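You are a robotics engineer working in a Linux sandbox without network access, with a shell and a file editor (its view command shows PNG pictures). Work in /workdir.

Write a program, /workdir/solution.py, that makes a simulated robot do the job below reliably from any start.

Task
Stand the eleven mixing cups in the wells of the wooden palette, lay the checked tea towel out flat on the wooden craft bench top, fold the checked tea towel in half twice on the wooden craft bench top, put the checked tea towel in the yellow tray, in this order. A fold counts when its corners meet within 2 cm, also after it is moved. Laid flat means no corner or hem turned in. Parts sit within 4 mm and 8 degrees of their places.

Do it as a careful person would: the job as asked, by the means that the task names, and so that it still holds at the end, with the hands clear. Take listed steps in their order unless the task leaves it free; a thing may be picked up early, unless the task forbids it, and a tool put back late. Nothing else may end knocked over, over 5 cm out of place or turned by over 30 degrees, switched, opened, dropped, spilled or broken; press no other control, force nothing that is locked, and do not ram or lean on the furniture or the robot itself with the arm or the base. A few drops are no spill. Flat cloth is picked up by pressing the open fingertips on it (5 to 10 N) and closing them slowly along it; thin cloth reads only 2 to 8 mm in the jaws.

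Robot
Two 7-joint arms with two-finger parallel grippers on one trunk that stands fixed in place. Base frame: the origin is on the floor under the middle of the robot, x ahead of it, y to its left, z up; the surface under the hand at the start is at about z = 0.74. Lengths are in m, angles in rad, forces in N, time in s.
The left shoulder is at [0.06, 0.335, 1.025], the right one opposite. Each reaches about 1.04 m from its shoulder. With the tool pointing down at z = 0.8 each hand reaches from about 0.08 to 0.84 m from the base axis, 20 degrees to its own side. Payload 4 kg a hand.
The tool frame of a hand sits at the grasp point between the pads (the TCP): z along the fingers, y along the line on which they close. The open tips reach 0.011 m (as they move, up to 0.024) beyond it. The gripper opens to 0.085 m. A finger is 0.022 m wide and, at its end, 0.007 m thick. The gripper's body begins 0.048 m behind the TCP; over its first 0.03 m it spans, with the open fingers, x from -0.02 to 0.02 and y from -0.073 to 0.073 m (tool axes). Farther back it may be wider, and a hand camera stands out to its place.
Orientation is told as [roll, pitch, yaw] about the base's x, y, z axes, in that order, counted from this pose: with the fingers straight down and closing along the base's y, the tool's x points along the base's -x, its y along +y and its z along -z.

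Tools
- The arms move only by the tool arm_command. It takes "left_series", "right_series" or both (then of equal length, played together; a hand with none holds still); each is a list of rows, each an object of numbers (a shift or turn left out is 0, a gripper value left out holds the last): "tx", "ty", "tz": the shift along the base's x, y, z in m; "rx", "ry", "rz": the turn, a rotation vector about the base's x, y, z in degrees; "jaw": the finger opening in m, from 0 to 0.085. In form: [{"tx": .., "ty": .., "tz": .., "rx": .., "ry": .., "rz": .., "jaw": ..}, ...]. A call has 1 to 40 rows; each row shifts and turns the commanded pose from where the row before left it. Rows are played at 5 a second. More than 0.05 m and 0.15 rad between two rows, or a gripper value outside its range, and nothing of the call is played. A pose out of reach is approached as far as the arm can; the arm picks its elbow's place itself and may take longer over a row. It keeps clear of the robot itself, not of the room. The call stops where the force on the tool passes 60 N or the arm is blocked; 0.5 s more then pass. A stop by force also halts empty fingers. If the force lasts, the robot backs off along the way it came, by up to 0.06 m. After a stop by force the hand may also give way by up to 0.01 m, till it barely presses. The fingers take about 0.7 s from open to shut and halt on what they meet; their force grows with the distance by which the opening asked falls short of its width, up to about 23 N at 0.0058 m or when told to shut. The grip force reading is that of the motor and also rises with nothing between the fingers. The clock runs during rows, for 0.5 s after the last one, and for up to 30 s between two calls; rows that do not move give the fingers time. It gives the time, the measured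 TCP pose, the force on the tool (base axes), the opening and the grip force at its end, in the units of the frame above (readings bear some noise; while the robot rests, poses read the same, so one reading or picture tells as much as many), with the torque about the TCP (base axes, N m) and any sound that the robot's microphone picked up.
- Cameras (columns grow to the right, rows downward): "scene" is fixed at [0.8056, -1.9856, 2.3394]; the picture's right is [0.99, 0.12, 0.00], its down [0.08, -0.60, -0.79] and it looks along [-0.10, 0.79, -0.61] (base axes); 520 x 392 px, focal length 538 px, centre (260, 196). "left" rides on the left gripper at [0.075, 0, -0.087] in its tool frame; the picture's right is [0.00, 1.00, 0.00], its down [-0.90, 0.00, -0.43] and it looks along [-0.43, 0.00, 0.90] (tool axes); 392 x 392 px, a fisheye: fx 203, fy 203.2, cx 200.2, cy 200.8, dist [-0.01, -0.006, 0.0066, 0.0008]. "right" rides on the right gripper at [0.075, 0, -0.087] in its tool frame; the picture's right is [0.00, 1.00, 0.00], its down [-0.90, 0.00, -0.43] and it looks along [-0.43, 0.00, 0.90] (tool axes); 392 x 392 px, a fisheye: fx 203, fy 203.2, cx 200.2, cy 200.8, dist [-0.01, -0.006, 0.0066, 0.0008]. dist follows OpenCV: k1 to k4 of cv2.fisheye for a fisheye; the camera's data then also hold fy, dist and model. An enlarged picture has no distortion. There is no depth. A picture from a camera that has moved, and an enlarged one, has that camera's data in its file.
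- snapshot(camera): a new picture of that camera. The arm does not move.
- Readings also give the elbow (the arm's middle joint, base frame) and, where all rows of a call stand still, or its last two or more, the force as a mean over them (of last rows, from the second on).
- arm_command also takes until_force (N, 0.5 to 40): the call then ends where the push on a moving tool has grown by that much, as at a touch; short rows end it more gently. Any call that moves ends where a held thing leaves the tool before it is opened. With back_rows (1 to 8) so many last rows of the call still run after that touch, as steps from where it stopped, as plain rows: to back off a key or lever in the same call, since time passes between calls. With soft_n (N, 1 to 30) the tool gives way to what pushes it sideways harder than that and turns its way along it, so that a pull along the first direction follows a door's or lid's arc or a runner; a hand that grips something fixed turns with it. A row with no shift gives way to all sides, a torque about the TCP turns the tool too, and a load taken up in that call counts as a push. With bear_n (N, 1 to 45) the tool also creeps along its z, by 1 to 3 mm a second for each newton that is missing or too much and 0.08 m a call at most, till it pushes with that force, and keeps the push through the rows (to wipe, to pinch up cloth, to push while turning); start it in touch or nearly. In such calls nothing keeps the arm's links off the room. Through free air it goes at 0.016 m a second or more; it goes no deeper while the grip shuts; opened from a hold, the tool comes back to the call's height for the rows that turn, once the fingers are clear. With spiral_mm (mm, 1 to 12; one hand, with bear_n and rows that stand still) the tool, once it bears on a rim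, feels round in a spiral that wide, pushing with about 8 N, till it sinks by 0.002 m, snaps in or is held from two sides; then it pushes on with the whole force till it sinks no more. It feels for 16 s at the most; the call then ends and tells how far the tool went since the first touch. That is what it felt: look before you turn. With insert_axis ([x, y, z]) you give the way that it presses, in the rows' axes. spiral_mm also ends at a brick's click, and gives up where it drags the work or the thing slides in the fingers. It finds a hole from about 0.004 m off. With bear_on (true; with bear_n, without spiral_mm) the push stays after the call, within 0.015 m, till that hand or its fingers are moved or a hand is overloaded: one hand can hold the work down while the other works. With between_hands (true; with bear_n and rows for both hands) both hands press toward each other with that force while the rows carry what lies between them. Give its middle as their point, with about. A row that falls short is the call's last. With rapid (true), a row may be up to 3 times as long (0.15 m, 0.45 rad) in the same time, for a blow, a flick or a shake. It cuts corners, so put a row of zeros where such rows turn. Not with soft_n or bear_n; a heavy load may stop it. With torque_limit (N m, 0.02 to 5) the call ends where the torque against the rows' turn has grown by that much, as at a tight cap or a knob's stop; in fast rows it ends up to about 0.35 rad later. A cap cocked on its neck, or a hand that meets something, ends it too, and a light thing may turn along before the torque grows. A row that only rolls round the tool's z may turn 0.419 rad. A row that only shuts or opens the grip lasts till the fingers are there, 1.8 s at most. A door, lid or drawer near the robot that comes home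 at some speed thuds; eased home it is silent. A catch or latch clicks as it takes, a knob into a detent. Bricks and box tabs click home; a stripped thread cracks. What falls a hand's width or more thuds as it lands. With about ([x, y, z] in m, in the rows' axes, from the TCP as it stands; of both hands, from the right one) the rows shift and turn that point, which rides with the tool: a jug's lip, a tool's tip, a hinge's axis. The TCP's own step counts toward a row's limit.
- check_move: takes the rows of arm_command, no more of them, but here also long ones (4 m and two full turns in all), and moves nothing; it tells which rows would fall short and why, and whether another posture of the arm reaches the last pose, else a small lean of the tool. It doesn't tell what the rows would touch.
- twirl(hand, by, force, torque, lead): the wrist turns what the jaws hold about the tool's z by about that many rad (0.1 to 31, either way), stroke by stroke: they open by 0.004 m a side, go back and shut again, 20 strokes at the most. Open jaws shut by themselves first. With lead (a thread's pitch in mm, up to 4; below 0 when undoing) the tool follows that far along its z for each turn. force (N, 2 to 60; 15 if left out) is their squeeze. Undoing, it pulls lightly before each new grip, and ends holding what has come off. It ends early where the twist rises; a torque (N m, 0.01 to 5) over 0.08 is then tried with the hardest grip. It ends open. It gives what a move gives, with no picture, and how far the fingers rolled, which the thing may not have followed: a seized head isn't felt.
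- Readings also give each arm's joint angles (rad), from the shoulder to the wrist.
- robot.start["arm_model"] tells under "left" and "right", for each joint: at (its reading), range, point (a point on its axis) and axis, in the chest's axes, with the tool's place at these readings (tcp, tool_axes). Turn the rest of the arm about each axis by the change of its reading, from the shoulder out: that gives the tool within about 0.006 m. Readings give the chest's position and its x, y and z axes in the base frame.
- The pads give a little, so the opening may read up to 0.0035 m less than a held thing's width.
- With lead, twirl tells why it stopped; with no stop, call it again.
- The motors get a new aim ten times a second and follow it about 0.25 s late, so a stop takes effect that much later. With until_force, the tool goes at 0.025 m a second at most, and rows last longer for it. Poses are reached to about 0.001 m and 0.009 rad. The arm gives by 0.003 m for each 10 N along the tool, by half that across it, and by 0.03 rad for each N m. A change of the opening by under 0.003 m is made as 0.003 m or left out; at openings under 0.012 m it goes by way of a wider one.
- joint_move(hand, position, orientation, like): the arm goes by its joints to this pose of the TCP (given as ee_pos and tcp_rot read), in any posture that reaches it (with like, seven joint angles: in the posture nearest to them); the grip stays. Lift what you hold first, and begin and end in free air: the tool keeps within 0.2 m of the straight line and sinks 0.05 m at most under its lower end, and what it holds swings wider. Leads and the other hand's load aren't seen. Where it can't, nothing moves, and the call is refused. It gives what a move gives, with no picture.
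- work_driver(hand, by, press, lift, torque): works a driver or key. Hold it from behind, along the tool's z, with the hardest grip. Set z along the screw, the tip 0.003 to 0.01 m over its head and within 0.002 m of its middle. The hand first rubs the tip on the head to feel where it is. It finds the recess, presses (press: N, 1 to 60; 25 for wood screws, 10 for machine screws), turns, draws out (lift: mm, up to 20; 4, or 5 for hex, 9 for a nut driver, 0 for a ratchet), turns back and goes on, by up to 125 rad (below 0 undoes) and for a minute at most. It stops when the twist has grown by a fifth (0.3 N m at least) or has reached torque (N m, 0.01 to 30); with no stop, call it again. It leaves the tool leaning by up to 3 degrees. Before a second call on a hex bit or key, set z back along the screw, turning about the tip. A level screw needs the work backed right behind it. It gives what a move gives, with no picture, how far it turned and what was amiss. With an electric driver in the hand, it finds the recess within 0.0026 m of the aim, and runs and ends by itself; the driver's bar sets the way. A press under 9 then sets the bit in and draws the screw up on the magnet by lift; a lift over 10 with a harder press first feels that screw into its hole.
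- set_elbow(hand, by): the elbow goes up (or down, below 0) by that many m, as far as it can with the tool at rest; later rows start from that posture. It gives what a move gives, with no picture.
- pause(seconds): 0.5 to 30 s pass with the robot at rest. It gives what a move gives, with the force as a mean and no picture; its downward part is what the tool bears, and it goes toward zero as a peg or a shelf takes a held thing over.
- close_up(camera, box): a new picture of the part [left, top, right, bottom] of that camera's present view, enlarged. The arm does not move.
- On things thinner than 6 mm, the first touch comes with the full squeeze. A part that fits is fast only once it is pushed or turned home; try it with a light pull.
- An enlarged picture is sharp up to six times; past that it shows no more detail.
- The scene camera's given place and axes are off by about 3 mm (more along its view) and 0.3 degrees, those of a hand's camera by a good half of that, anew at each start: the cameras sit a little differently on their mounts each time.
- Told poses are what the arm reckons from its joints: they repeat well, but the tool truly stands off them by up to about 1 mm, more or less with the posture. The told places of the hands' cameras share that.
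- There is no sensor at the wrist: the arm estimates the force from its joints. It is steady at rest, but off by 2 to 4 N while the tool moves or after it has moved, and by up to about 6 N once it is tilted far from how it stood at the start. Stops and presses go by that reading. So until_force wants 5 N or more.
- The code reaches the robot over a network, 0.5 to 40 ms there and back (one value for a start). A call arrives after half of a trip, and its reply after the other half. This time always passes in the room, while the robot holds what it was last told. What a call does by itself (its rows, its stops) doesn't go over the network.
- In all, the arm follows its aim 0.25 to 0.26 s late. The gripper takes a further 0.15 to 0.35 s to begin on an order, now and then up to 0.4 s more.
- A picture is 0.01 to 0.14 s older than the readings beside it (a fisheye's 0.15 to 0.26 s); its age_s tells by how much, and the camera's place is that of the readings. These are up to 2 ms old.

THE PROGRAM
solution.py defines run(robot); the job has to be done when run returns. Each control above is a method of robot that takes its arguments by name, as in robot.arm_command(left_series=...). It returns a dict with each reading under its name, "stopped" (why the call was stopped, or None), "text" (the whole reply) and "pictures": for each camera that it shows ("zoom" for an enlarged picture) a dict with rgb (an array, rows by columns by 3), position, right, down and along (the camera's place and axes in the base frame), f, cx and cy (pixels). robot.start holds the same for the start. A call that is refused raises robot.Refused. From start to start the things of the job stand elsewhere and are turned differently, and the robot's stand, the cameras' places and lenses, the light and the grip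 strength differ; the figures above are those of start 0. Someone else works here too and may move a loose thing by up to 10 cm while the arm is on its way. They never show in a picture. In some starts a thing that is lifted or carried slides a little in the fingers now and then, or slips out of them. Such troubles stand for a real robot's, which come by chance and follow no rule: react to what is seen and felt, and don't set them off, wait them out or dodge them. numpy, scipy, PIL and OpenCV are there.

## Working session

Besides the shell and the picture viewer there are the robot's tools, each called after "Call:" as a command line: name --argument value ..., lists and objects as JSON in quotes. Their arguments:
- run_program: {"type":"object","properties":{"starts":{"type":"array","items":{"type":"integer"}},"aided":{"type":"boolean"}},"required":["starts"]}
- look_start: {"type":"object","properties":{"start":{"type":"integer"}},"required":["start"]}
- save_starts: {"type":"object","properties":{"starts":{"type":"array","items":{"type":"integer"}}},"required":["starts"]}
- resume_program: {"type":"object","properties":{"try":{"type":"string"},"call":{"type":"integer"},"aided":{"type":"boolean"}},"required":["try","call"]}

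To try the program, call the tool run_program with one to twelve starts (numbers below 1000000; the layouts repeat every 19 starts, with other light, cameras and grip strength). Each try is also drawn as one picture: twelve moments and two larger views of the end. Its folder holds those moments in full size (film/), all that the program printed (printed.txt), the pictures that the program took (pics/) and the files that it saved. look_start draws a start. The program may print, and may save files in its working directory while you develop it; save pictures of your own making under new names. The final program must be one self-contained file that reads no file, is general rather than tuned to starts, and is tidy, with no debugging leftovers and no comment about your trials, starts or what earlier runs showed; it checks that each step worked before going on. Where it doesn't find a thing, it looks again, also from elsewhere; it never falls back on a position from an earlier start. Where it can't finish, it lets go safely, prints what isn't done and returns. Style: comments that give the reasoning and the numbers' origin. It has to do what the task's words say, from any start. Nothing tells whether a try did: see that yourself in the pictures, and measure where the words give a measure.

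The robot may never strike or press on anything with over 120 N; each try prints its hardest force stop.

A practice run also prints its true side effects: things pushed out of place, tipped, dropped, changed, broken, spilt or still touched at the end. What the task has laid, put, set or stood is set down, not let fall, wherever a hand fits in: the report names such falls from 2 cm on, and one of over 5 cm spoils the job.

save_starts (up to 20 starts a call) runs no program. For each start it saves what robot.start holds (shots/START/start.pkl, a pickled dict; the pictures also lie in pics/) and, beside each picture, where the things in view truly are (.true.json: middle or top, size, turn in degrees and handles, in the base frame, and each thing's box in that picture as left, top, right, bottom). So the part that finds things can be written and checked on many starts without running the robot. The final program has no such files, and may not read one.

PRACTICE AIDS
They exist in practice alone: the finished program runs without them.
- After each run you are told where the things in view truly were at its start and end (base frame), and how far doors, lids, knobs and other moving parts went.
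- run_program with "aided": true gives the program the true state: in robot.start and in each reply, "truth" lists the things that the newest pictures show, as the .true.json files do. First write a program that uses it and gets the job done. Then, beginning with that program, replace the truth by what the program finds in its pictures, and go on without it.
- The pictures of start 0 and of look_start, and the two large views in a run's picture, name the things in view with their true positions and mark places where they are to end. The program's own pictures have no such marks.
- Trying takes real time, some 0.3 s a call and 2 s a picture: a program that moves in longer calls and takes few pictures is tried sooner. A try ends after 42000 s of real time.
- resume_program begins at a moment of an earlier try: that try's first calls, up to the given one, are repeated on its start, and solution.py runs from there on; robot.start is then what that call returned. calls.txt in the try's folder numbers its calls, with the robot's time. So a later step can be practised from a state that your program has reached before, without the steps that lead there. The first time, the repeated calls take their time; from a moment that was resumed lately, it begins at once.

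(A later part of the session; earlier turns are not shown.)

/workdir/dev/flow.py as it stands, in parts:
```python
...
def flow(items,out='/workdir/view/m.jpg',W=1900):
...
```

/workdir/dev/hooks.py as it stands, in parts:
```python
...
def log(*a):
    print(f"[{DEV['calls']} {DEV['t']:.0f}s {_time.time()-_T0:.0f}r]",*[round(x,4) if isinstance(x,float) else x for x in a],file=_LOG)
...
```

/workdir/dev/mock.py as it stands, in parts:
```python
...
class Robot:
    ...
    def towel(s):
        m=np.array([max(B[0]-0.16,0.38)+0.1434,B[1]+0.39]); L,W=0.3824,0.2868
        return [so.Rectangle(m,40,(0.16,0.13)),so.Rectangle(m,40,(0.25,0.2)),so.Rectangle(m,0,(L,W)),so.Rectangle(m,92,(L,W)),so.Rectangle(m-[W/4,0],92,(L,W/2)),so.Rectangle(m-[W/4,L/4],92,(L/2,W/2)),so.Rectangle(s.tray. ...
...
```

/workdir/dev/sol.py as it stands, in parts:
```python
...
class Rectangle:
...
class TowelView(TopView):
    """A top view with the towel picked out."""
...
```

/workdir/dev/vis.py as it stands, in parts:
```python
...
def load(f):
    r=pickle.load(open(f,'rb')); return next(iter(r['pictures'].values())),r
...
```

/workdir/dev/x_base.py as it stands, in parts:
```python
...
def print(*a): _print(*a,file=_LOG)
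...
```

Call:
run_program --starts '[0,1,2,3,4,5,6,7,8,9,10,11]' --aided true

```text
start 0: the program ran to its end; ended at 239 s after 138 calls; force stops 0; side effects: towel tray was pushed out of place; picture: runs/009_start0/film.png
truly, at the start (base frame, m): mixing cup middle [0.408, -0.211, 0.764], turned -147.0 degrees; mixing cup middle [0.354, -0.295, 0.756], turned 93.0 degrees; mixing cup middle [0.403, -0.363, 0.764], turned 1.0 degrees; mixing cup middle [0.418, -0.429, 0.764], turned -90.0 degrees; mixing cup middle [0.587, -0.161, 0.756], turned -178.0 degrees; mixing cup middle [0.474, -0.33, 0.764], turned -90.0 degrees; mixing cup middle [0.478, -0.422, 0.764], turned 21.0 degrees; mixing cup middle [0.483, -0.229, 0.764], turned 86.0 degrees; mixing cup middle [0.53, -0.297, 0.764], turned -90.0 degrees; mixing cup middle [0.53, -0.363, 0.764], turned -90.0 degrees; mixing cup middle [0.53, -0.429, 0.764], turned -90.0 degrees; checked tea towel middle [0.595, -0.036, 0.759], its own corners [[0.561, -0.076, 0.741], [0.527, 0.037, 0.741], [0.594, 0.078, 0.742], [0.683, -0.137, 0.741]], 30% lying open; wooden craft bench top top [0.745, -0.005, 0.74], turned -90.0 degrees; towel tray top [0.608, 0.261, 0.744], turned -85.0 degrees; cup board middle [0.56, -0.33, 0.748], turned -90.0 degrees; wooden palette middle [0.65, -0.33, 0.758], turned -90.0 degrees
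truly, at the end (base frame, m): mixing cup middle [0.408, -0.211, 0.764], turned -147.0 degrees; mixing cup middle [0.354, -0.295, 0.756], turned 93.0 degrees; mixing cup middle [0.403, -0.363, 0.764], turned 1.0 degrees; mixing cup middle [0.418, -0.429, 0.764], turned -90.0 degrees; mixing cup middle [0.587, -0.161, 0.756], turned -178.0 degrees; mixing cup middle [0.474, -0.33, 0.764], turned -90.0 degrees; mixing cup middle [0.478, -0.422, 0.764], turned 21.0 degrees; mixing cup middle [0.483, -0.229, 0.764], turned 86.0 degrees; mixing cup middle [0.53, -0.297, 0.764], turned -90.0 degrees; mixing cup middle [0.53, -0.363, 0.764], turned -90.0 degrees; mixing cup middle [0.53, -0.429, 0.764], turned -90.0 degrees; checked tea towel middle [0.664, 0.025, 0.747], its own corners [[0.507, -0.032, 0.741], [0.698, 0.252, 0.741], [0.527, 0.085, 0.741], [0.698, -0.184, 0.741]], 51% lying open; wooden craft bench top top [0.745, -0.005, 0.74], turned -90.0 degrees; towel tray top [0.608, 0.439, 0.744], turned -85.0 degrees; cup board middle [0.56, -0.33, 0.748], turned -90.0 degrees; wooden palette middle [0.65, -0.33, 0.758], turned -90.0 degrees

start 1: the program ran to its end; ended at 194 s after 119 calls; force stops 0; side effects: towel tray was pushed out of place; picture: runs/009_start1/film.png
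truly, at the start (base frame, m): mixing cup middle [0.463, -0.306, 0.764], turned 117.0 degrees; mixing cup middle [0.418, -0.397, 0.764], turned -90.0 degrees; mixing cup middle [0.418, -0.463, 0.764], turned -90.0 degrees; mixing cup middle [0.416, -0.52, 0.764], turned 84.0 degrees; mixing cup middle [0.608, -0.579, 0.758], turned -169.0 degrees; mixing cup middle [0.474, -0.43, 0.764], turned -90.0 degrees; mixing cup middle [0.474, -0.496, 0.764], turned -90.0 degrees; mixing cup middle [0.355, -0.315, 0.756], turned -91.0 degrees; mixing cup middle [0.53, -0.397, 0.764], turned -90.0 degrees; mixing cup middle [0.53, -0.463, 0.764], turned -90.0 degrees; mixing cup middle [0.53, -0.529, 0.764], turned -90.0 degrees; checked tea towel middle [0.646, -0.134, 0.757], its own corners [[0.622, -0.179, 0.741], [0.564, -0.06, 0.741], [0.603, -0.065, 0.759], [0.772, -0.184, 0.741]], 29% lying open; wooden craft bench top top [0.745, -0.105, 0.74], turned -90.0 degrees; towel tray top [0.544, 0.139, 0.744], turned -90.0 degrees; yellow tray middle [0.544, 0.139, 0.752], turned -90.0 degrees; cup board middle [0.56, -0.43, 0.748], turned -90.0 degrees
truly, at the end (base frame, m): mixing cup middle [0.463, -0.306, 0.764], turned 117.0 degrees; mixing cup middle [0.418, -0.397, 0.764], turned -90.0 degrees; mixing cup middle [0.418, -0.463, 0.764], turned -90.0 degrees; mixing cup middle [0.416, -0.52, 0.764], turned 84.0 degrees; mixing cup middle [0.608, -0.579, 0.758], turned -169.0 degrees; mixing cup middle [0.474, -0.43, 0.764], turned -90.0 degrees; mixing cup middle [0.474, -0.496, 0.764], turned -90.0 degrees; mixing cup middle [0.355, -0.315, 0.756], turned -91.0 degrees; mixing cup middle [0.53, -0.397, 0.764], turned -90.0 degrees; mixing cup middle [0.53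, -0.463, 0.764], turned -90.0 degrees; mixing cup middle [0.53, -0.529, 0.764], turned -90.0 degrees; checked tea towel middle [0.665, -0.015, 0.745], its own corners [[0.493, -0.067, 0.741], [0.746, 0.167, 0.742], [0.544, 0.031, 0.743], [0.724, -0.245, 0.744]], 54% lying open; wooden craft bench top top [0.745, -0.105, 0.74], turned -90.0 degrees; towel tray top [0.543, 0.328, 0.744], turned -90.0 degrees; cup board middle [0.56, -0.43, 0.748], turned -90.0 degrees; wooden palette middle [0.65, -0.43, 0.758], turned -90.0 degrees

start 2: the program ran to its end; ended at 255 s after 172 calls; force stops 0; side effects: towel tray was pushed out of place; picture: runs/009_start2/film.png
truly, at the start (base frame, m): mixing cup middle [0.368, -0.381, 0.764], turned -90.0 degrees; mixing cup middle [0.368, -0.447, 0.764], turned -90.0 degrees; mixing cup middle [0.336, -0.522, 0.764], turned 130.0 degrees; mixing cup middle [0.368, -0.579, 0.764], turned -90.0 degrees; mixing cup middle [0.424, -0.414, 0.764], turned -90.0 degrees; mixing cup middle [0.424, -0.48, 0.764], turned -90.0 degrees; mixing cup middle [0.424, -0.546, 0.764], turned -90.0 degrees; mixing cup middle [0.427, -0.349, 0.764], turned -12.0 degrees; mixing cup middle [0.48, -0.447, 0.764], turned -90.0 degrees; mixing cup middle [0.48, -0.513, 0.764], turned -90.0 degrees; mixing cup middle [0.474, -0.596, 0.764], turned -4.0 degrees; checked tea towel middle [0.599, -0.192, 0.761], its own corners [[0.572, -0.221, 0.741], [0.534, -0.13, 0.776], [0.591, -0.073, 0.741], [0.679, -0.294, 0.741]], 28% lying open; wooden craft bench top top [0.695, -0.155, 0.74], turned -90.0 degrees; towel tray top [0.519, 0.185, 0.744], turned -82.0 degrees; cup board middle [0.51, -0.48, 0.748], turned -90.0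 degrees; wooden palette middle [0.6, -0.48, 0.758], turned -90.0 degrees
truly, at the end (base frame, m): mixing cup middle [0.368, -0.381, 0.764], turned -90.0 degrees; mixing cup middle [0.368, -0.447, 0.764], turned -90.0 degrees; mixing cup middle [0.336, -0.522, 0.764], turned 130.0 degrees; mixing cup middle [0.368, -0.579, 0.764], turned -90.0 degrees; mixing cup middle [0.424, -0.414, 0.764], turned -90.0 degrees; mixing cup middle [0.424, -0.48, 0.764], turned -90.0 degrees; mixing cup middle [0.424, -0.546, 0.764], turned -90.0 degrees; mixing cup middle [0.427, -0.349, 0.764], turned -12.0 degrees; mixing cup middle [0.48, -0.447, 0.764], turned -90.0 degrees; mixing cup middle [0.48, -0.513, 0.764], turned -90.0 degrees; mixing cup middle [0.474, -0.596, 0.764], turned -4.0 degrees; checked tea towel middle [0.653, -0.097, 0.744], its own corners [[0.684, -0.344, 0.751], [0.485, -0.041, 0.741], [0.654, 0.126, 0.747], [0.578, -0.167, 0.754]], 52% lying open; wooden craft bench top top [0.695, -0.155, 0.74], turned -90.0 degrees; towel tray top [0.52, 0.292, 0.744], turned -82.0 degrees; cup board middle [0.51, -0.48, 0.748], turned -90.0 degrees; wooden palette middle [0.6, -0.48, 0.758], turned -90.0 degrees

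start 3: the program ran to its end; ended at 244 s after 161 calls; force stops 0; side effects: towel tray was pushed out of place; picture: runs/009_start3/film.png
truly, at the start (base frame, m): mixing cup middle [0.558, -0.28, 0.758], turned 146.0 degrees; mixing cup middle [0.418, -0.397, 0.764], turned -90.0 degrees; mixing cup middle [0.418, -0.463, 0.764], turned -90.0 degrees; mixing cup middle [0.396, -0.524, 0.764], turned -11.0 degrees; mixing cup middle [0.482, -0.3, 0.764], turned -10.0 degrees; mixing cup middle [0.474, -0.43, 0.764], turned -90.0 degrees; mixing cup middle [0.474, -0.496, 0.764], turned -90.0 degrees; mixing cup middle [0.47, -0.55, 0.764], turned 97.0 degrees; mixing cup middle [0.53, -0.397, 0.764], turned -90.0 degrees; mixing cup middle [0.53, -0.463, 0.764], turned -90.0 degrees; mixing cup middle [0.53, -0.529, 0.764], turned -90.0 degrees; checked tea towel middle [0.65, -0.147, 0.76], its own corners [[0.618, -0.178, 0.741], [0.562, -0.067, 0.756], [0.619, -0.065, 0.742], [0.757, -0.226, 0.741]], 31% lying open; wooden craft bench top top [0.745, -0.105, 0.74], turned -90.0 degrees; towel tray top [0.588, 0.241, 0.744], turned -85.0 degrees; cup board middle [0.56, -0.43, 0.748], turned -90.0 degrees; wooden palette middle [0.65, -0.43, 0.758], turned -90.0 degrees
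truly, at the end (base frame, m): mixing cup middle [0.558, -0.28, 0.758], turned 146.0 degrees; mixing cup middle [0.418, -0.397, 0.764], turned -90.0 degrees; mixing cup middle [0.418, -0.463, 0.764], turned -90.0 degrees; mixing cup middle [0.396, -0.524, 0.764], turned -11.0 degrees; mixing cup middle [0.482, -0.3, 0.764], turned -10.0 degrees; mixing cup middle [0.474, -0.43, 0.764], turned -90.0 degrees; mixing cup middle [0.474, -0.496, 0.764], turned -90.0 degrees; mixing cup middle [0.47, -0.55, 0.764], turned 97.0 degrees; mixing cup middle [0.53, -0.397, 0.764], turned -90.0 degrees; mixing cup middle [0.53, -0.463, 0.764], turned -90.0 degrees; mixing cup middle [0.53, -0.529, 0.764], turned -90.0 degrees; checked tea towel middle [0.521, -0.009, 0.756], its own corners [[0.456, 0.069, 0.741], [0.471, 0.017, 0.741], [0.565, 0.021, 0.741], [0.417, 0.039, 0.765]], 20% lying open; wooden craft bench top top [0.745, -0.105, 0.74], turned -90.0 degrees; towel tray top [0.588, 0.338, 0.744], turned -85.0 degrees; cup board middle [0.56, -0.43, 0.748], turned -90.0 degrees; wooden palette middle [0.65, -0.43, 0.758], turned -90.0 degrees

start 4: the program ran to its end; ended at 191 s after 119 calls; force stops 0; side effects: towel tray was pushed out of place; picture: runs/009_start4/film.png
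truly, at the start (base frame, m): mixing cup middle [0.355, -0.293, 0.756], turned 95.0 degrees; mixing cup middle [0.45, -0.326, 0.764], turned -92.0 degrees; mixing cup middle [0.407, -0.406, 0.764], turned 35.0 degrees; mixing cup middle [0.393, -0.484, 0.764], turned -5.0 degrees; mixing cup middle [0.472, -0.266, 0.764], turned -44.0 degrees; mixing cup middle [0.478, -0.398, 0.764], turned 11.0 degrees; mixing cup middle [0.471, -0.491, 0.764], turned 134.0 degrees; mixing cup middle [0.53, -0.281, 0.764], turned -90.0 degrees; mixing cup middle [0.53, -0.347, 0.764], turned -90.0 degrees; mixing cup middle [0.53, -0.413, 0.764], turned -90.0 degrees; mixing cup middle [0.53, -0.479, 0.764], turned -90.0 degrees; checked tea towel middle [0.58, -0.103, 0.755], its own corners [[0.546, -0.114, 0.741], [0.549, 0.009, 0.742], [0.574, -0.009, 0.766], [0.675, -0.221, 0.741]], 31% lying open; wooden craft bench top top [0.745, -0.055, 0.74], turned -90.0 degrees; towel tray top [0.562, 0.213, 0.744], turned -103.0 degrees; cup board middle [0.56, -0.38, 0.748], turned -90.0 degrees; wooden palette middle [0.65, -0.38, 0.758], turned -90.0 degrees
truly, at the end (base frame, m): mixing cup middle [0.355, -0.293, 0.756], turned 95.0 degrees; mixing cup middle [0.45, -0.326, 0.764], turned -92.0 degrees; mixing cup middle [0.407, -0.406, 0.764], turned 35.0 degrees; mixing cup middle [0.393, -0.484, 0.764], turned -5.0 degrees; mixing cup middle [0.472, -0.266, 0.764], turned -44.0 degrees; mixing cup middle [0.478, -0.398, 0.764], turned 11.0 degrees; mixing cup middle [0.471, -0.491, 0.764], turned 134.0 degrees; mixing cup middle [0.53, -0.281, 0.764], turned -90.0 degrees; mixing cup middle [0.53, -0.347, 0.764], turned -90.0 degrees; mixing cup middle [0.53, -0.413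, 0.764], turned -90.0 degrees; mixing cup middle [0.53, -0.479, 0.764], turned -90.0 degrees; checked tea towel middle [0.68, 0.023, 0.747], its own corners [[0.502, -0.045, 0.741], [0.732, 0.252, 0.741], [0.567, 0.083, 0.741], [0.743, -0.215, 0.741]], 56% lying open; wooden craft bench top top [0.745, -0.055, 0.74], turned -90.0 degrees; towel tray top [0.563, 0.4, 0.744], turned -103.0 degrees; cup board middle [0.56, -0.38, 0.748], turned -90.0 degrees; wooden palette middle [0.65, -0.38, 0.758], turned -90.0 degrees

start 5: the program ran to its end; ended at 224 s after 138 calls; force stops 0; side effects: towel tray was pushed out of place; picture: runs/009_start5/film.png
truly, at the start (base frame, m): mixing cup middle [0.368, -0.331, 0.764], turned -90.0 degrees; mixing cup middle [0.368, -0.397, 0.764], turned -90.0 degrees; mixing cup middle [0.336, -0.478, 0.764], turned -91.0 degrees; mixing cup middle [0.368, -0.529, 0.764], turned -90.0 degrees; mixing cup middle [0.422, -0.309, 0.764], turned -26.0 degrees; mixing cup middle [0.428, -0.379, 0.764], turned -16.0 degrees; mixing cup middle [0.416, -0.549, 0.764], turned 102.0 degrees; mixing cup middle [0.48, -0.331, 0.764], turned -90.0 degrees; mixing cup middle [0.48, -0.397, 0.764], turned -90.0 degrees; mixing cup middle [0.417, -0.488, 0.764], turned 96.0 degrees; mixing cup middle [0.48, -0.529, 0.764], turned -90.0 degrees; checked tea towel middle [0.54, -0.084, 0.758], its own corners [[0.523, -0.113, 0.741], [0.479, 0.004, 0.741], [0.54, 0.028, 0.741], [0.642, -0.193, 0.741]], 28% lying open; wooden craft bench top top [0.695, -0.105, 0.74], turned -90.0 degrees; towel tray top [0.502, 0.22, 0.744], turned -77.0 degrees; yellow tray middle [0.502, 0.22, 0.752], turned -77.0 degrees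; cup board middle [0.51, -0.43, 0.748], turned -90.0 degrees
truly, at the end (base frame, m): mixing cup middle [0.368, -0.331, 0.764], turned -90.0 degrees; mixing cup middle [0.368, -0.397, 0.764], turned -90.0 degrees; mixing cup middle [0.336, -0.478, 0.764], turned -91.0 degrees; mixing cup middle [0.368, -0.529, 0.764], turned -90.0 degrees; mixing cup middle [0.422, -0.309, 0.764], turned -26.0 degrees; mixing cup middle [0.428, -0.379, 0.764], turned -16.0 degrees; mixing cup middle [0.416, -0.549, 0.764], turned 102.0 degrees; mixing cup middle [0.48, -0.331, 0.764], turned -90.0 degrees; mixing cup middle [0.48, -0.397, 0.764], turned -90.0 degrees; mixing cup middle [0.417, -0.488, 0.764], turned 96.0 degrees; mixing cup middle [0.48, -0.529, 0.764], turned -90.0 degrees; checked tea towel middle [0.65, -0.048, 0.745], its own corners [[0.705, 0.197, 0.752], [0.503, -0.116, 0.749], [0.691, -0.294, 0.76], [0.528, 0.032, 0.745]], 49% lying open; wooden craft bench top top [0.695, -0.105, 0.74], turned -90.0 degrees; towel tray top [0.502, 0.354, 0.744], turned -77.0 degrees; cup board middle [0.51, -0.43, 0.748], turned -90.0 degrees; wooden palette middle [0.6, -0.43, 0.758], turned -90.0 degrees

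start 6: the program ran to its end; ended at 281 s after 173 calls; force stops 0; side effects: towel tray was pushed out of place; picture: runs/009_start6/film.png
truly, at the start (base frame, m): mixing cup middle [0.37, -0.241, 0.758], turned -164.0 degrees; mixing cup middle [0.418, -0.297, 0.764], turned -90.0 degrees; mixing cup middle [0.429, -0.344, 0.764], turned -93.0 degrees; mixing cup middle [0.418, -0.429, 0.764], turned -90.0 degrees; mixing cup middle [0.476, -0.244, 0.764], turned -93.0 degrees; mixing cup middle [0.474, -0.33, 0.764], turned -90.0 degrees; mixing cup middle [0.474, -0.396, 0.764], turned -90.0 degrees; mixing cup middle [0.459, -0.493, 0.756], turned 177.0 degrees; mixing cup middle [0.53, -0.297, 0.764], turned -90.0 degrees; mixing cup middle [0.53, -0.363, 0.764], turned -90.0 degrees; mixing cup middle [0.53, -0.429, 0.764], turned -90.0 degrees; checked tea towel middle [0.577, -0.058, 0.756], its own corners [[0.531, -0.104, 0.741], [0.517, 0.024, 0.741], [0.614, 0.052, 0.741], [0.62, -0.138, 0.741]], 29% lying open; wooden craft bench top top [0.745, -0.005, 0.74], turned -90.0 degrees; towel tray top [0.552, 0.279, 0.744], turned -86.0 degrees; yellow tray middle [0.552, 0.279, 0.752], turned -86.0 degrees; cup board middle [0.56, -0.33, 0.748], turned -90.0 degrees
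truly, at the end (base frame, m): mixing cup middle [0.37, -0.241, 0.758], turned -164.0 degrees; mixing cup middle [0.418, -0.297, 0.764], turned -90.0 degrees; mixing cup middle [0.429, -0.344, 0.764], turned -93.0 degrees; mixing cup middle [0.418, -0.429, 0.764], turned -90.0 degrees; mixing cup middle [0.476, -0.244, 0.764], turned -93.0 degrees; mixing cup middle [0.474, -0.33, 0.764], turned -90.0 degrees; mixing cup middle [0.474, -0.396, 0.764], turned -90.0 degrees; mixing cup middle [0.459, -0.493, 0.756], turned 177.0 degrees; mixing cup middle [0.53, -0.297, 0.764], turned -90.0 degrees; mixing cup middle [0.53, -0.363, 0.764], turned -90.0 degrees; mixing cup middle [0.53, -0.429, 0.764], turned -90.0 degrees; checked tea towel middle [0.668, 0.069, 0.746], its own corners [[0.548, 0.104, 0.744], [0.644, -0.125, 0.743], [0.519, -0.002, 0.747], [0.729, 0.294, 0.742]], 47% lying open; wooden craft bench top top [0.745, -0.005, 0.74], turned -90.0 degrees; towel tray top [0.553, 0.439, 0.744], turned -86.0 degrees; cup board middle [0.56, -0.33, 0.748], turned -90.0 degrees; wooden palette middle [0.65, -0.33, 0.758], turned -90.0 degrees

start 7: the program ran to its end; ended at 240 s after 147 calls; force stops 0; side effects: towel tray was pushed out of place; picture: runs/009_start7/film.png
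truly, at the start (base frame, m): mixing cup middle [0.345, -0.265, 0.756], turned -15.0 degrees; mixing cup middle [0.306, -0.384, 0.756], turned -84.0 degrees; mixing cup middle [0.302, -0.48, 0.756], turned 67.0 degrees; mixing cup middle [0.345, -0.532, 0.764], turned -67.0 degrees; mixing cup middle [0.447, -0.341, 0.764], turned -95.0 degrees; mixing cup middle [0.402, -0.417, 0.764], turned 132.0 degrees; mixing cup middle [0.424, -0.496, 0.764], turned -90.0 degrees; mixing cup middle [0.473, -0.281, 0.758], turned -147.0 degrees; mixing cup middle [0.48, -0.397, 0.764], turned -90.0 degrees; mixing cup middle [0.48, -0.463, 0.764], turned -90.0 degrees; mixing cup middle [0.48, -0.529, 0.764], turned -90.0 degrees; checked tea towel middle [0.537, -0.111, 0.758], its own corners [[0.526, -0.122, 0.741], [0.477, -0.033, 0.741], [0.52, -0.011, 0.749], [0.627, -0.194, 0.741]], 30% lying open; wooden craft bench top top [0.695, -0.105, 0.74], turned -90.0 degrees; towel tray top [0.548, 0.223, 0.744], turned -116.0 degrees; wooden palette middle [0.6, -0.43, 0.758], turned -90.0 degrees; cup board middle [0.51, -0.43, 0.748], turned -90.0 degrees
truly, at the end (base frame, m): mixing cup middle [0.367, -0.263, 0.756], turned -2.0 degrees; mixing cup middle [0.306, -0.384, 0.756], turned -84.0 degrees; mixing cup middle [0.302, -0.48, 0.756], turned 67.0 degrees; mixing cup middle [0.345, -0.532, 0.764], turned -67.0 degrees; mixing cup middle [0.447, -0.341, 0.764], turned -95.0 degrees; mixing cup middle [0.402, -0.417, 0.764], turned 132.0 degrees; mixing cup middle [0.424, -0.496, 0.764], turned -90.0 degrees; mixing cup middle [0.473, -0.281, 0.758], turned -147.0 degrees; mixing cup middle [0.48, -0.397, 0.764], turned -90.0 degrees; mixing cup middle [0.48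, -0.463, 0.764], turned -90.0 degrees; mixing cup middle [0.48, -0.529, 0.764], turned -90.0 degrees; checked tea towel middle [0.501, -0.02, 0.756], its own corners [[0.528, -0.09, 0.761], [0.436, 0.084, 0.741], [0.599, 0.024, 0.752], [0.581, -0.001, 0.751]], 24% lying open; wooden craft bench top top [0.695, -0.105, 0.74], turned -90.0 degrees; towel tray top [0.548, 0.379, 0.744], turned -116.0 degrees; cup board middle [0.51, -0.43, 0.748], turned -90.0 degrees; wooden palette middle [0.6, -0.43, 0.758], turned -90.0 degrees

start 8: the program ran to its end; ended at 248 s after 151 calls; force stops 0; side effects: towel tray was pushed out of place; picture: runs/009_start8/film.png
truly, at the start (base frame, m): mixing cup middle [0.413, -0.396, 0.764], turned -87.0 degrees; mixing cup middle [0.418, -0.447, 0.764], turned -90.0 degrees; mixing cup middle [0.418, -0.513, 0.764], turned -90.0 degrees; mixing cup middle [0.418, -0.579, 0.764], turned -90.0 degrees; mixing cup middle [0.474, -0.414, 0.764], turned -90.0 degrees; mixing cup middle [0.474, -0.48, 0.764], turned -90.0 degrees; mixing cup middle [0.474, -0.546, 0.764], turned -90.0 degrees; mixing cup middle [0.539, -0.359, 0.764], turned 171.0 degrees; mixing cup middle [0.534, -0.467, 0.764], turned -54.0 degrees; mixing cup middle [0.469, -0.598, 0.764], turned -20.0 degrees; mixing cup middle [0.53, -0.579, 0.764], turned -90.0 degrees; checked tea towel middle [0.652, -0.197, 0.759], its own corners [[0.615, -0.238, 0.741], [0.587, -0.115, 0.741], [0.631, -0.101, 0.741], [0.739, -0.264, 0.741]], 32% lying open; towel tray top [0.614, 0.079, 0.744], turned -119.0 degrees; cup board middle [0.56, -0.48, 0.748], turned -90.0 degrees; wooden palette middle [0.65, -0.48, 0.758], turned -90.0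 degrees; yellow tray middle [0.614, 0.079, 0.752], turned -119.0 degrees
truly, at the end (base frame, m): mixing cup middle [0.413, -0.396, 0.764], turned -87.0 degrees; mixing cup middle [0.418, -0.447, 0.764], turned -90.0 degrees; mixing cup middle [0.418, -0.513, 0.764], turned -90.0 degrees; mixing cup middle [0.418, -0.579, 0.764], turned -90.0 degrees; mixing cup middle [0.474, -0.414, 0.764], turned -90.0 degrees; mixing cup middle [0.474, -0.48, 0.764], turned -90.0 degrees; mixing cup middle [0.474, -0.546, 0.764], turned -90.0 degrees; mixing cup middle [0.539, -0.359, 0.764], turned 171.0 degrees; mixing cup middle [0.534, -0.467, 0.764], turned -54.0 degrees; mixing cup middle [0.469, -0.598, 0.764], turned -20.0 degrees; mixing cup middle [0.53, -0.579, 0.764], turned -90.0 degrees; checked tea towel middle [0.682, -0.099, 0.746], its own corners [[0.707, -0.344, 0.746], [0.554, -0.019, 0.741], [0.665, 0.133, 0.744], [0.578, -0.166, 0.741]], 44% lying open; wooden craft bench top top [0.745, -0.155, 0.74], turned -90.0 degrees; towel tray top [0.614, 0.318, 0.744], turned -119.0 degrees; cup board middle [0.56, -0.48, 0.748], turned -90.0 degrees; wooden palette middle [0.65, -0.48, 0.758], turned -90.0 degrees

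start 9: the program ran to its end; ended at 229 s after 137 calls; force stops 0; side effects: towel tray was pushed out of place; picture: runs/009_start9/film.png
truly, at the start (base frame, m): mixing cup middle [0.318, -0.331, 0.764], turned -90.0 degrees; mixing cup middle [0.318, -0.397, 0.764], turned -90.0 degrees; mixing cup middle [0.255, -0.47, 0.756], turned -90.0 degrees; mixing cup middle [0.318, -0.529, 0.764], turned -90.0 degrees; mixing cup middle [0.374, -0.324, 0.764], turned 180.0 degrees; mixing cup middle [0.441, -0.506, 0.764], turned 73.0 degrees; mixing cup middle [0.374, -0.496, 0.764], turned -90.0 degrees; mixing cup middle [0.43, -0.296, 0.764], turned 91.0 degrees; mixing cup middle [0.43, -0.397, 0.764], turned -90.0 degrees; mixing cup middle [0.42, -0.45, 0.764], turned -179.0 degrees; mixing cup middle [0.389, -0.548, 0.764], turned 99.0 degrees; checked tea towel middle [0.537, -0.16, 0.757], its own corners [[0.498, -0.223, 0.741], [0.468, -0.08, 0.741], [0.525, -0.077, 0.741], [0.665, -0.236, 0.741]], 32% lying open; wooden craft bench top top [0.645, -0.105, 0.74], turned -90.0 degrees; towel tray top [0.43, 0.187, 0.744], turned -87.0 degrees; yellow tray middle [0.43, 0.187, 0.752], turned -87.0 degrees; cup board middle [0.46, -0.43, 0.748], turned -90.0 degrees
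truly, at the end (base frame, m): mixing cup middle [0.318, -0.331, 0.764], turned -90.0 degrees; mixing cup middle [0.318, -0.397, 0.764], turned -90.0 degrees; mixing cup middle [0.255, -0.47, 0.756], turned -90.0 degrees; mixing cup middle [0.318, -0.529, 0.764], turned -90.0 degrees; mixing cup middle [0.374, -0.324, 0.764], turned 180.0 degrees; mixing cup middle [0.441, -0.506, 0.764], turned 73.0 degrees; mixing cup middle [0.374, -0.496, 0.764], turned -90.0 degrees; mixing cup middle [0.43, -0.296, 0.764], turned 91.0 degrees; mixing cup middle [0.43, -0.397, 0.764], turned -90.0 degrees; mixing cup middle [0.42, -0.45, 0.764], turned -179.0 degrees; mixing cup middle [0.389, -0.548, 0.764], turned 99.0 degrees; checked tea towel middle [0.645, -0.019, 0.745], its own corners [[0.474, 0.05, 0.741], [0.702, -0.254, 0.742], [0.53, -0.059, 0.742], [0.7, 0.217, 0.746]], 55% lying open; wooden craft bench top top [0.645, -0.105, 0.74], turned -90.0 degrees; towel tray top [0.431, 0.334, 0.744], turned -88.0 degrees; cup board middle [0.46, -0.43, 0.748], turned -90.0 degrees; wooden palette middle [0.55, -0.43, 0.758], turned -90.0 degrees

start 10: the program ran to its end; ended at 245 s after 153 calls; force stops 1, the hardest at 60 N; side effects: towel tray was pushed out of place; picture: runs/009_start10/film.png
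truly, at the start (base frame, m): mixing cup middle [0.418, -0.381, 0.764], turned -90.0 degrees; mixing cup middle [0.418, -0.447, 0.764], turned -90.0 degrees; mixing cup middle [0.418, -0.513, 0.764], turned -90.0 degrees; mixing cup middle [0.418, -0.579, 0.764], turned -90.0 degrees; mixing cup middle [0.478, -0.315, 0.756], turned -177.0 degrees; mixing cup middle [0.474, -0.48, 0.764], turned -90.0 degrees; mixing cup middle [0.474, -0.546, 0.764], turned -90.0 degrees; mixing cup middle [0.53, -0.381, 0.764], turned -90.0 degrees; mixing cup middle [0.53, -0.447, 0.764], turned -90.0 degrees; mixing cup middle [0.478, -0.423, 0.764], turned 105.0 degrees; mixing cup middle [0.53, -0.579, 0.764], turned -90.0 degrees; checked tea towel middle [0.652, -0.183, 0.757], its own corners [[0.614, -0.223, 0.741], [0.572, -0.1, 0.753], [0.622, -0.093, 0.741], [0.783, -0.215, 0.741]], 32% lying open; wooden craft bench top top [0.745, -0.155, 0.74], turned -90.0 degrees; towel tray top [0.548, 0.173, 0.744], turned -84.0 degrees; cup board middle [0.56, -0.48, 0.748], turned -90.0 degrees; wooden palette middle [0.65, -0.48, 0.758], turned -90.0 degrees
truly, at the end (base frame, m): mixing cup middle [0.418, -0.381, 0.764], turned -90.0 degrees; mixing cup middle [0.418, -0.447, 0.764], turned -90.0 degrees; mixing cup middle [0.418, -0.513, 0.764], turned -90.0 degrees; mixing cup middle [0.418, -0.579, 0.764], turned -90.0 degrees; mixing cup middle [0.479, -0.315, 0.756], turned -177.0 degrees; mixing cup middle [0.474, -0.48, 0.764], turned -90.0 degrees; mixing cup middle [0.474, -0.546, 0.764], turned -90.0 degrees; mixing cup middle [0.53, -0.381, 0.764], turned -90.0 degrees; mixing cup middle [0.53, -0.447, 0.764], turned -90.0 degrees; mixing cup middle [0.478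, -0.423, 0.764], turned 105.0 degrees; mixing cup middle [0.53, -0.579, 0.764], turned -90.0 degrees; checked tea towel middle [0.667, -0.056, 0.745], its own corners [[0.699, 0.176, 0.754], [0.524, -0.13, 0.741], [0.702, -0.302, 0.741], [0.533, 0.011, 0.748]], 49% lying open; wooden craft bench top top [0.745, -0.155, 0.74], turned -90.0 degrees; towel tray top [0.546, 0.289, 0.744], turned -83.0 degrees; cup board middle [0.56, -0.48, 0.748], turned -90.0 degrees; wooden palette middle [0.65, -0.48, 0.758], turned -90.0 degrees

start 11: the program ran to its end; ended at 211 s after 140 calls; force stops 0; side effects: towel tray was pushed out of place; picture: runs/009_start11/film.png
truly, at the start (base frame, m): mixing cup middle [0.368, -0.381, 0.764], turned -90.0 degrees; mixing cup middle [0.304, -0.443, 0.756], turned -91.0 degrees; mixing cup middle [0.372, -0.501, 0.764], turned 5.0 degrees; mixing cup middle [0.368, -0.579, 0.764], turned -90.0 degrees; mixing cup middle [0.424, -0.414, 0.764], turned -90.0 degrees; mixing cup middle [0.424, -0.48, 0.764], turned -90.0 degrees; mixing cup middle [0.424, -0.546, 0.764], turned -90.0 degrees; mixing cup middle [0.421, -0.363, 0.764], turned -1.0 degrees; mixing cup middle [0.48, -0.447, 0.764], turned -90.0 degrees; mixing cup middle [0.48, -0.513, 0.764], turned -90.0 degrees; mixing cup middle [0.48, -0.579, 0.764], turned -90.0 degrees; checked tea towel middle [0.561, -0.141, 0.757], its own corners [[0.527, -0.194, 0.745], [0.498, -0.046, 0.741], [0.529, -0.031, 0.758], [0.681, -0.23, 0.741]], 31% lying open; wooden craft bench top top [0.695, -0.155, 0.74], turned -90.0 degrees; towel tray top [0.507, 0.115, 0.744], turned -62.0 degrees; cup board middle [0.51, -0.48, 0.748], turned -90.0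 degrees; wooden palette middle [0.6, -0.48, 0.758], turned -90.0 degrees
truly, at the end (base frame, m): mixing cup middle [0.368, -0.381, 0.764], turned -90.0 degrees; mixing cup middle [0.304, -0.443, 0.756], turned -91.0 degrees; mixing cup middle [0.372, -0.501, 0.764], turned 5.0 degrees; mixing cup middle [0.368, -0.579, 0.764], turned -90.0 degrees; mixing cup middle [0.424, -0.414, 0.764], turned -90.0 degrees; mixing cup middle [0.424, -0.48, 0.764], turned -90.0 degrees; mixing cup middle [0.424, -0.546, 0.764], turned -90.0 degrees; mixing cup middle [0.421, -0.363, 0.764], turned -1.0 degrees; mixing cup middle [0.48, -0.447, 0.764], turned -90.0 degrees; mixing cup middle [0.48, -0.513, 0.764], turned -90.0 degrees; mixing cup middle [0.48, -0.579, 0.764], turned -90.0 degrees; checked tea towel middle [0.66, -0.094, 0.748], its own corners [[0.556, -0.007, 0.744], [0.695, -0.317, 0.741], [0.497, -0.172, 0.741], [0.692, 0.085, 0.742]], 51% lying open; wooden craft bench top top [0.695, -0.155, 0.74], turned -90.0 degrees; towel tray top [0.507, 0.327, 0.744], turned -62.0 degrees; cup board middle [0.51, -0.48, 0.748], turned -90.0 degrees; wooden palette middle [0.6, -0.48, 0.758], turned -90.0 degrees
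```

```bash
cd /workdir; cat > dev/brief.py <<'E'
import sys,re,glob
for d in sorted(glob.glob(f'/workdir/runs/{sys.argv[1]}_*'),key=lambda d:int(re.findall(r'start(\d+)',d)[0])):
    out=[]
    for l in open(d+'/log.txt'):
        m=re.match(r'\[(\d+) (\d+)s (\d+)r\] +(.*)',l)
        if not m: continue
        c,t,r,x=m.groups()
        if x.startswith('=='): out.append(f"|{c} "+re.sub(r' Rectangle.*','',x[3:]))
        elif x.startswith('pinched'): out.append('p'+'/'.join(f'{float(w)*1000:.1f}' for w in re.findall(r'\]\), ([\d.e-]+), array',x)))
        elif x.startswith('stretched'): out.append('s'+x.split()[1][:5])
        elif x.startswith('TROUBLE'): out.append(f'!!{c} '+re.sub(r'stopped in |; the commanded.*|the | hand','',x[8:])[:int(sys.argv[2]) if sys.argv[2:] else 60])
        elif x.startswith(('FLAT','END','DONE','RESULT')): out.append(x[:90])
    print(d.split('start')[1],' '.join(out),f'[{t}s {r}r]')
E
python3 dev/brief.py 009; python3 dev/flow.py 0.42 $(for s in 0 1 2 3 4 5 6 7 8 9 10 11; do echo runs/009_start$s/v*towel*.jpg /; done)
```

```text
0 |31 unravel p7.2 p1.6 s0.444 |61 unravel p5.2 p6.4 s0.414 |92 by hem 0.209 -1 p2.0/0.0 !!96 right holds no cloth |108 unravel p5.2 p6.4 s0.388 END OutOfTime() [238s 2218r]
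1 |29 unravel p3.7 p1.9 s0.424 |59 unravel p3.7 p4.0 s0.379 |89 unravel p8.4 p1.9 s0.381 END OutOfTime() [193s 2049r]
2 |29 unravel p2.0 p0.8 !!48 row 2 (right): held thing left tool |59 unravel p6.7 p0.3 !!79 row 2 (right): held thing left tool |91 unravel p3.1 !!101 towel is not in sight !!104 left out of reach, approached as far as arm can: row 1 (row  |110 unravel p5.6 p0.0 !!129 row 2 (right): held thing left tool |141 unravel p2.0 p2.5 s0.469 END OutOfTime() [255s 2304r]
3 |29 unravel p1.9 p0.0 !!48 row 2 (left): held thing left tool |60 unravel p3.3 p7.8 s0.338 |91 by hem 0.2064 -1 p2.2/2.2 |106 by hem 0.2133 -1 p7.0/8.1 !!111 row 14 (right): held thing left tool |123 unravel p7.8 !!133 towel is not in sight !!134 left out of reach, approached as far as arm can: row 9 (row  |142 unravel p4.1 !!152 towel is not in sight !!153 left out of reach, approached as far as arm can: row 9 (row  END OutOfTime() [244s 2228r]
4 |29 unravel p5.7 p8.1 s0.388 |59 unravel p5.7 p3.9 s0.423 |89 unravel p3.3 p2.1 s0.412 END OutOfTime() [190s 2041r]
5 |29 unravel p2.8 p2.1 s0.329 |60 by hem 0.2267 -1 p1.0/2.4 !!66 row 9 (left): held thing left tool |78 unravel p7.3 p2.8 s0.452 |108 unravel p6.6 p5.6 s0.438 END OutOfTime() [224s 2208r]
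6 |29 unravel p2.0 p4.9 s0.476 |60 by hem 0.2545 -1 p2.0/2.0 |75 by hem 0.3268 -1 !!76 left out of reach, approached as far as arm can: row 6 (row  |83 by hem 0.2965 -1 p1.7/2.0 |98 by hem 0.2509 1 p0.0/2.0 !!102 left holds no cloth !!105 left out of reach, approached as far as arm can: row 1 (row  |113 unravel p8.7 p5.5 s0.436 |143 unravel p6.1 p2.0 s0.394 END OutOfTime() [280s 2372r]
7 |29 unravel p5.2 p0.0 !!48 row 2 (left): held thing left tool |60 unravel p6.0 p6.0 s0.355 |91 by hem 0.2109 -1 p1.2/6.0 !!96 row 9 (left): held thing left tool |108 unravel p2.8 !!118 towel is not in sight |127 unravel p12.4 !!138 towel is not in sight END OutOfTime() [240s 2217r]
8 |31 unravel p2.0 p5.9 s0.415 |61 unravel p8.1 p2.5 s0.455 |91 unravel p3.1 p2.0 s0.45 |121 unravel p3.1 p2.5 s0.441 END OutOfTime() [248s 2280r]
9 |29 unravel p2.4 p4.1 s0.392 |60 by hem 0.2337 -1 p0.8/1.9 !!65 row 16 (left): held thing left tool |77 unravel p5.7 p2.7 s0.357 |107 unravel p7.3 p4.9 s0.406 END OutOfTime() [229s 2244r]
10 |29 unravel p2.8 p5.2 s0.369 |60 by hem 0.1806 -1 p2.0/2.4 !!65 row 15 (left): force on tool passed its limit at 60 N (readi |77 unravel p3.2 p2.0 s0.457 |108 by hem 0.1845 -1 p0.0/7.2 !!112 row 2 (left): held thing left tool |123 unravel p2.0 p2.4 s0.464 END OutOfTime() [245s 2216r]
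11 |29 unravel p5.8 p0.0 !!48 row 2 (left): held thing left tool |60 unravel p6.1 !!76 no tip of towel is within reach !!79 right out of reach, approached as far as arm can: row 1 (row |85 unravel p7.6 !!101 no tip of towel is within reach !!104 left out of reach, approached as far as arm can: row 1 (row  |110 unravel p4.3 p2.2 s0.419 END OutOfTime() [210s 2092r]
(1810, 1847, 3)
```

View /workdir/view/m.jpg

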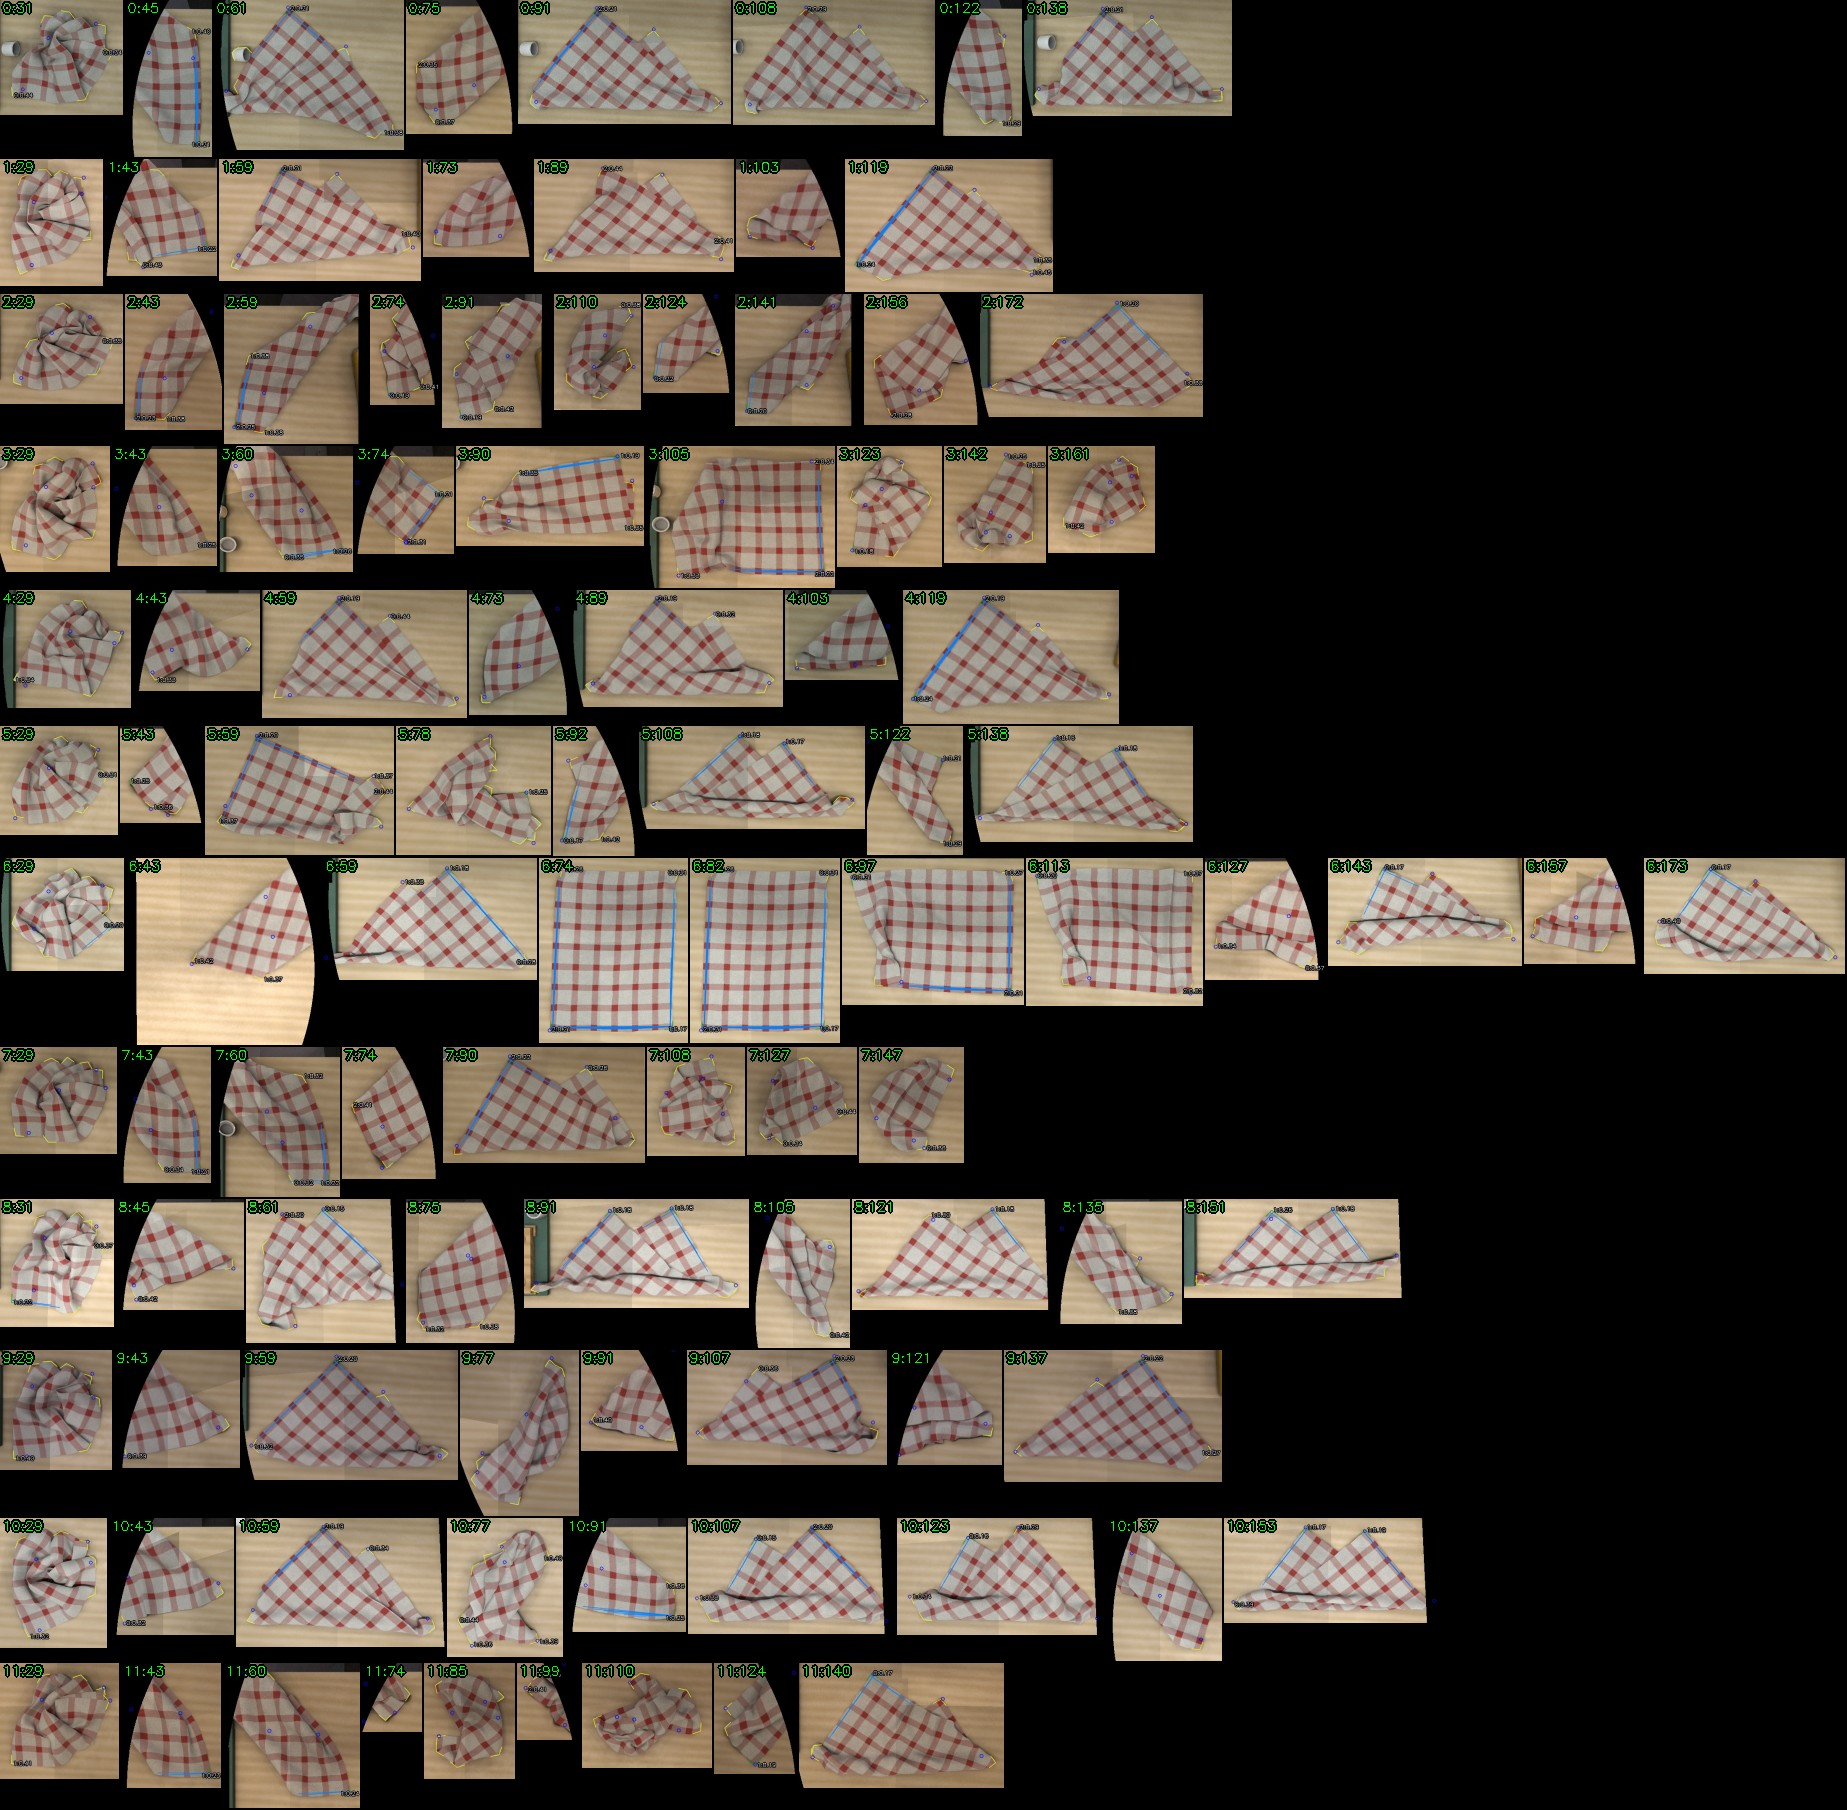

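```bash
cd /workdir
grep -h -A1 'out of reach' runs/009_start6/log.txt | grep TROUBLE | cut -c1-330; grep -h pinched runs/009_start6/log.txt | sed -n 3,5p | cut -c1-220; cat > /tmp/t.py <<'E'
import sys,glob,pickle; sys.path.insert(0,'/workdir/dev')
from sol import *
from flow import flow
items=[]
for s,k in((4,2),(8,6),(9,5),(1,2),(6,3),(6,6)):
    f=sorted(glob.glob(f'runs/009_start{s}/d*towel.pkl'))[k]; d=pickle.load(open(f,'rb'))
    v=TowelView(d['pictures'],d['low'],d['high'],d['edge_x'])
    im=v.rgb[...,::-1].copy(); st=cv2.applyColorMap(np.uint8(v.stripes*127),cv2.COLORMAP_VIRIDIS); st[v.cover<0.5]//=3
    px=lambda p: np.round((np.asarray(p)[...,:2]-v.low)[...,::-1]/v.cell).astype(np.int32)
    for h in v.hems: cv2.circle(im,tuple(map(int,px(h.ends[1].point))),2,(255,0,0),-1)
    items+=[im,st]; r=v.redness[v.cloth]; w=np.percentile(r,25); print(s,np.percentile(r,[5,25,45,65,75,85,95,97,99])-w)
flow(items)
E
python3 /tmp/t.py
```

```text
[76 113s 814r] TROUBLE left hand out of reach, approached as far as the arm can: row 6 (row 6: the arm would meet the other arm; short by 0.024 m and 0.105 rad)
[105 158s 1211r] TROUBLE left hand out of reach, approached as far as the arm can: row 1 (row 1: the arm would meet the other arm; short by 0.049 m and 0.297 rad)
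[63 93s 668r] pinched [('left', array([0.7298, 0.2349]), 0.002, array([-2.5,  2.9,  9.9]), 0.7658), ('right', array([0.5359, 0.0639]), 0.002, array([-0.8,  2.3,  9.2]), 0.7654)]
[86 127s 899r] pinched [('left', array([0.7536, 0.1655]), 0.0017, array([-0.9,  3.9,  9.5]), 0.7659), ('right', array([0.4532, 0.1745]), 0.002, array([ 1.3, -0.2,  9.3]), 0.7654)]
[101 154s 1163r] pinched [('left', array([0.3961, 0.2114]), 0.0, array([1. , 3.7, 8.8]), 0.7655), ('right', array([0.651, 0.21 ]), 0.002, array([-4.4,  3.4,  8.2]), 0.7675)]
4 [-0.0085  0.      0.0663  0.1652  0.1744  0.1907  0.7273  0.8303  0.8616]
8 [-0.0052  0.      0.0401  0.1525  0.1587  0.167   0.6934  0.8114  0.8446]
9 [-0.0056  0.      0.0713  0.1726  0.1806  0.1952  0.7372  0.8403  0.8675]
1 [-0.0049  0.      0.0613  0.1629  0.1697  0.1854  0.7916  0.8465  0.8664]
6 [-0.0041  0.      0.0444  0.159   0.1633  0.1782  0.7939  0.8393  0.8543]
6 [-0.0058  0.      0.0422  0.1586  0.1658  0.1793  0.7533  0.8363  0.8554]
(1379, 1680, 3)
```

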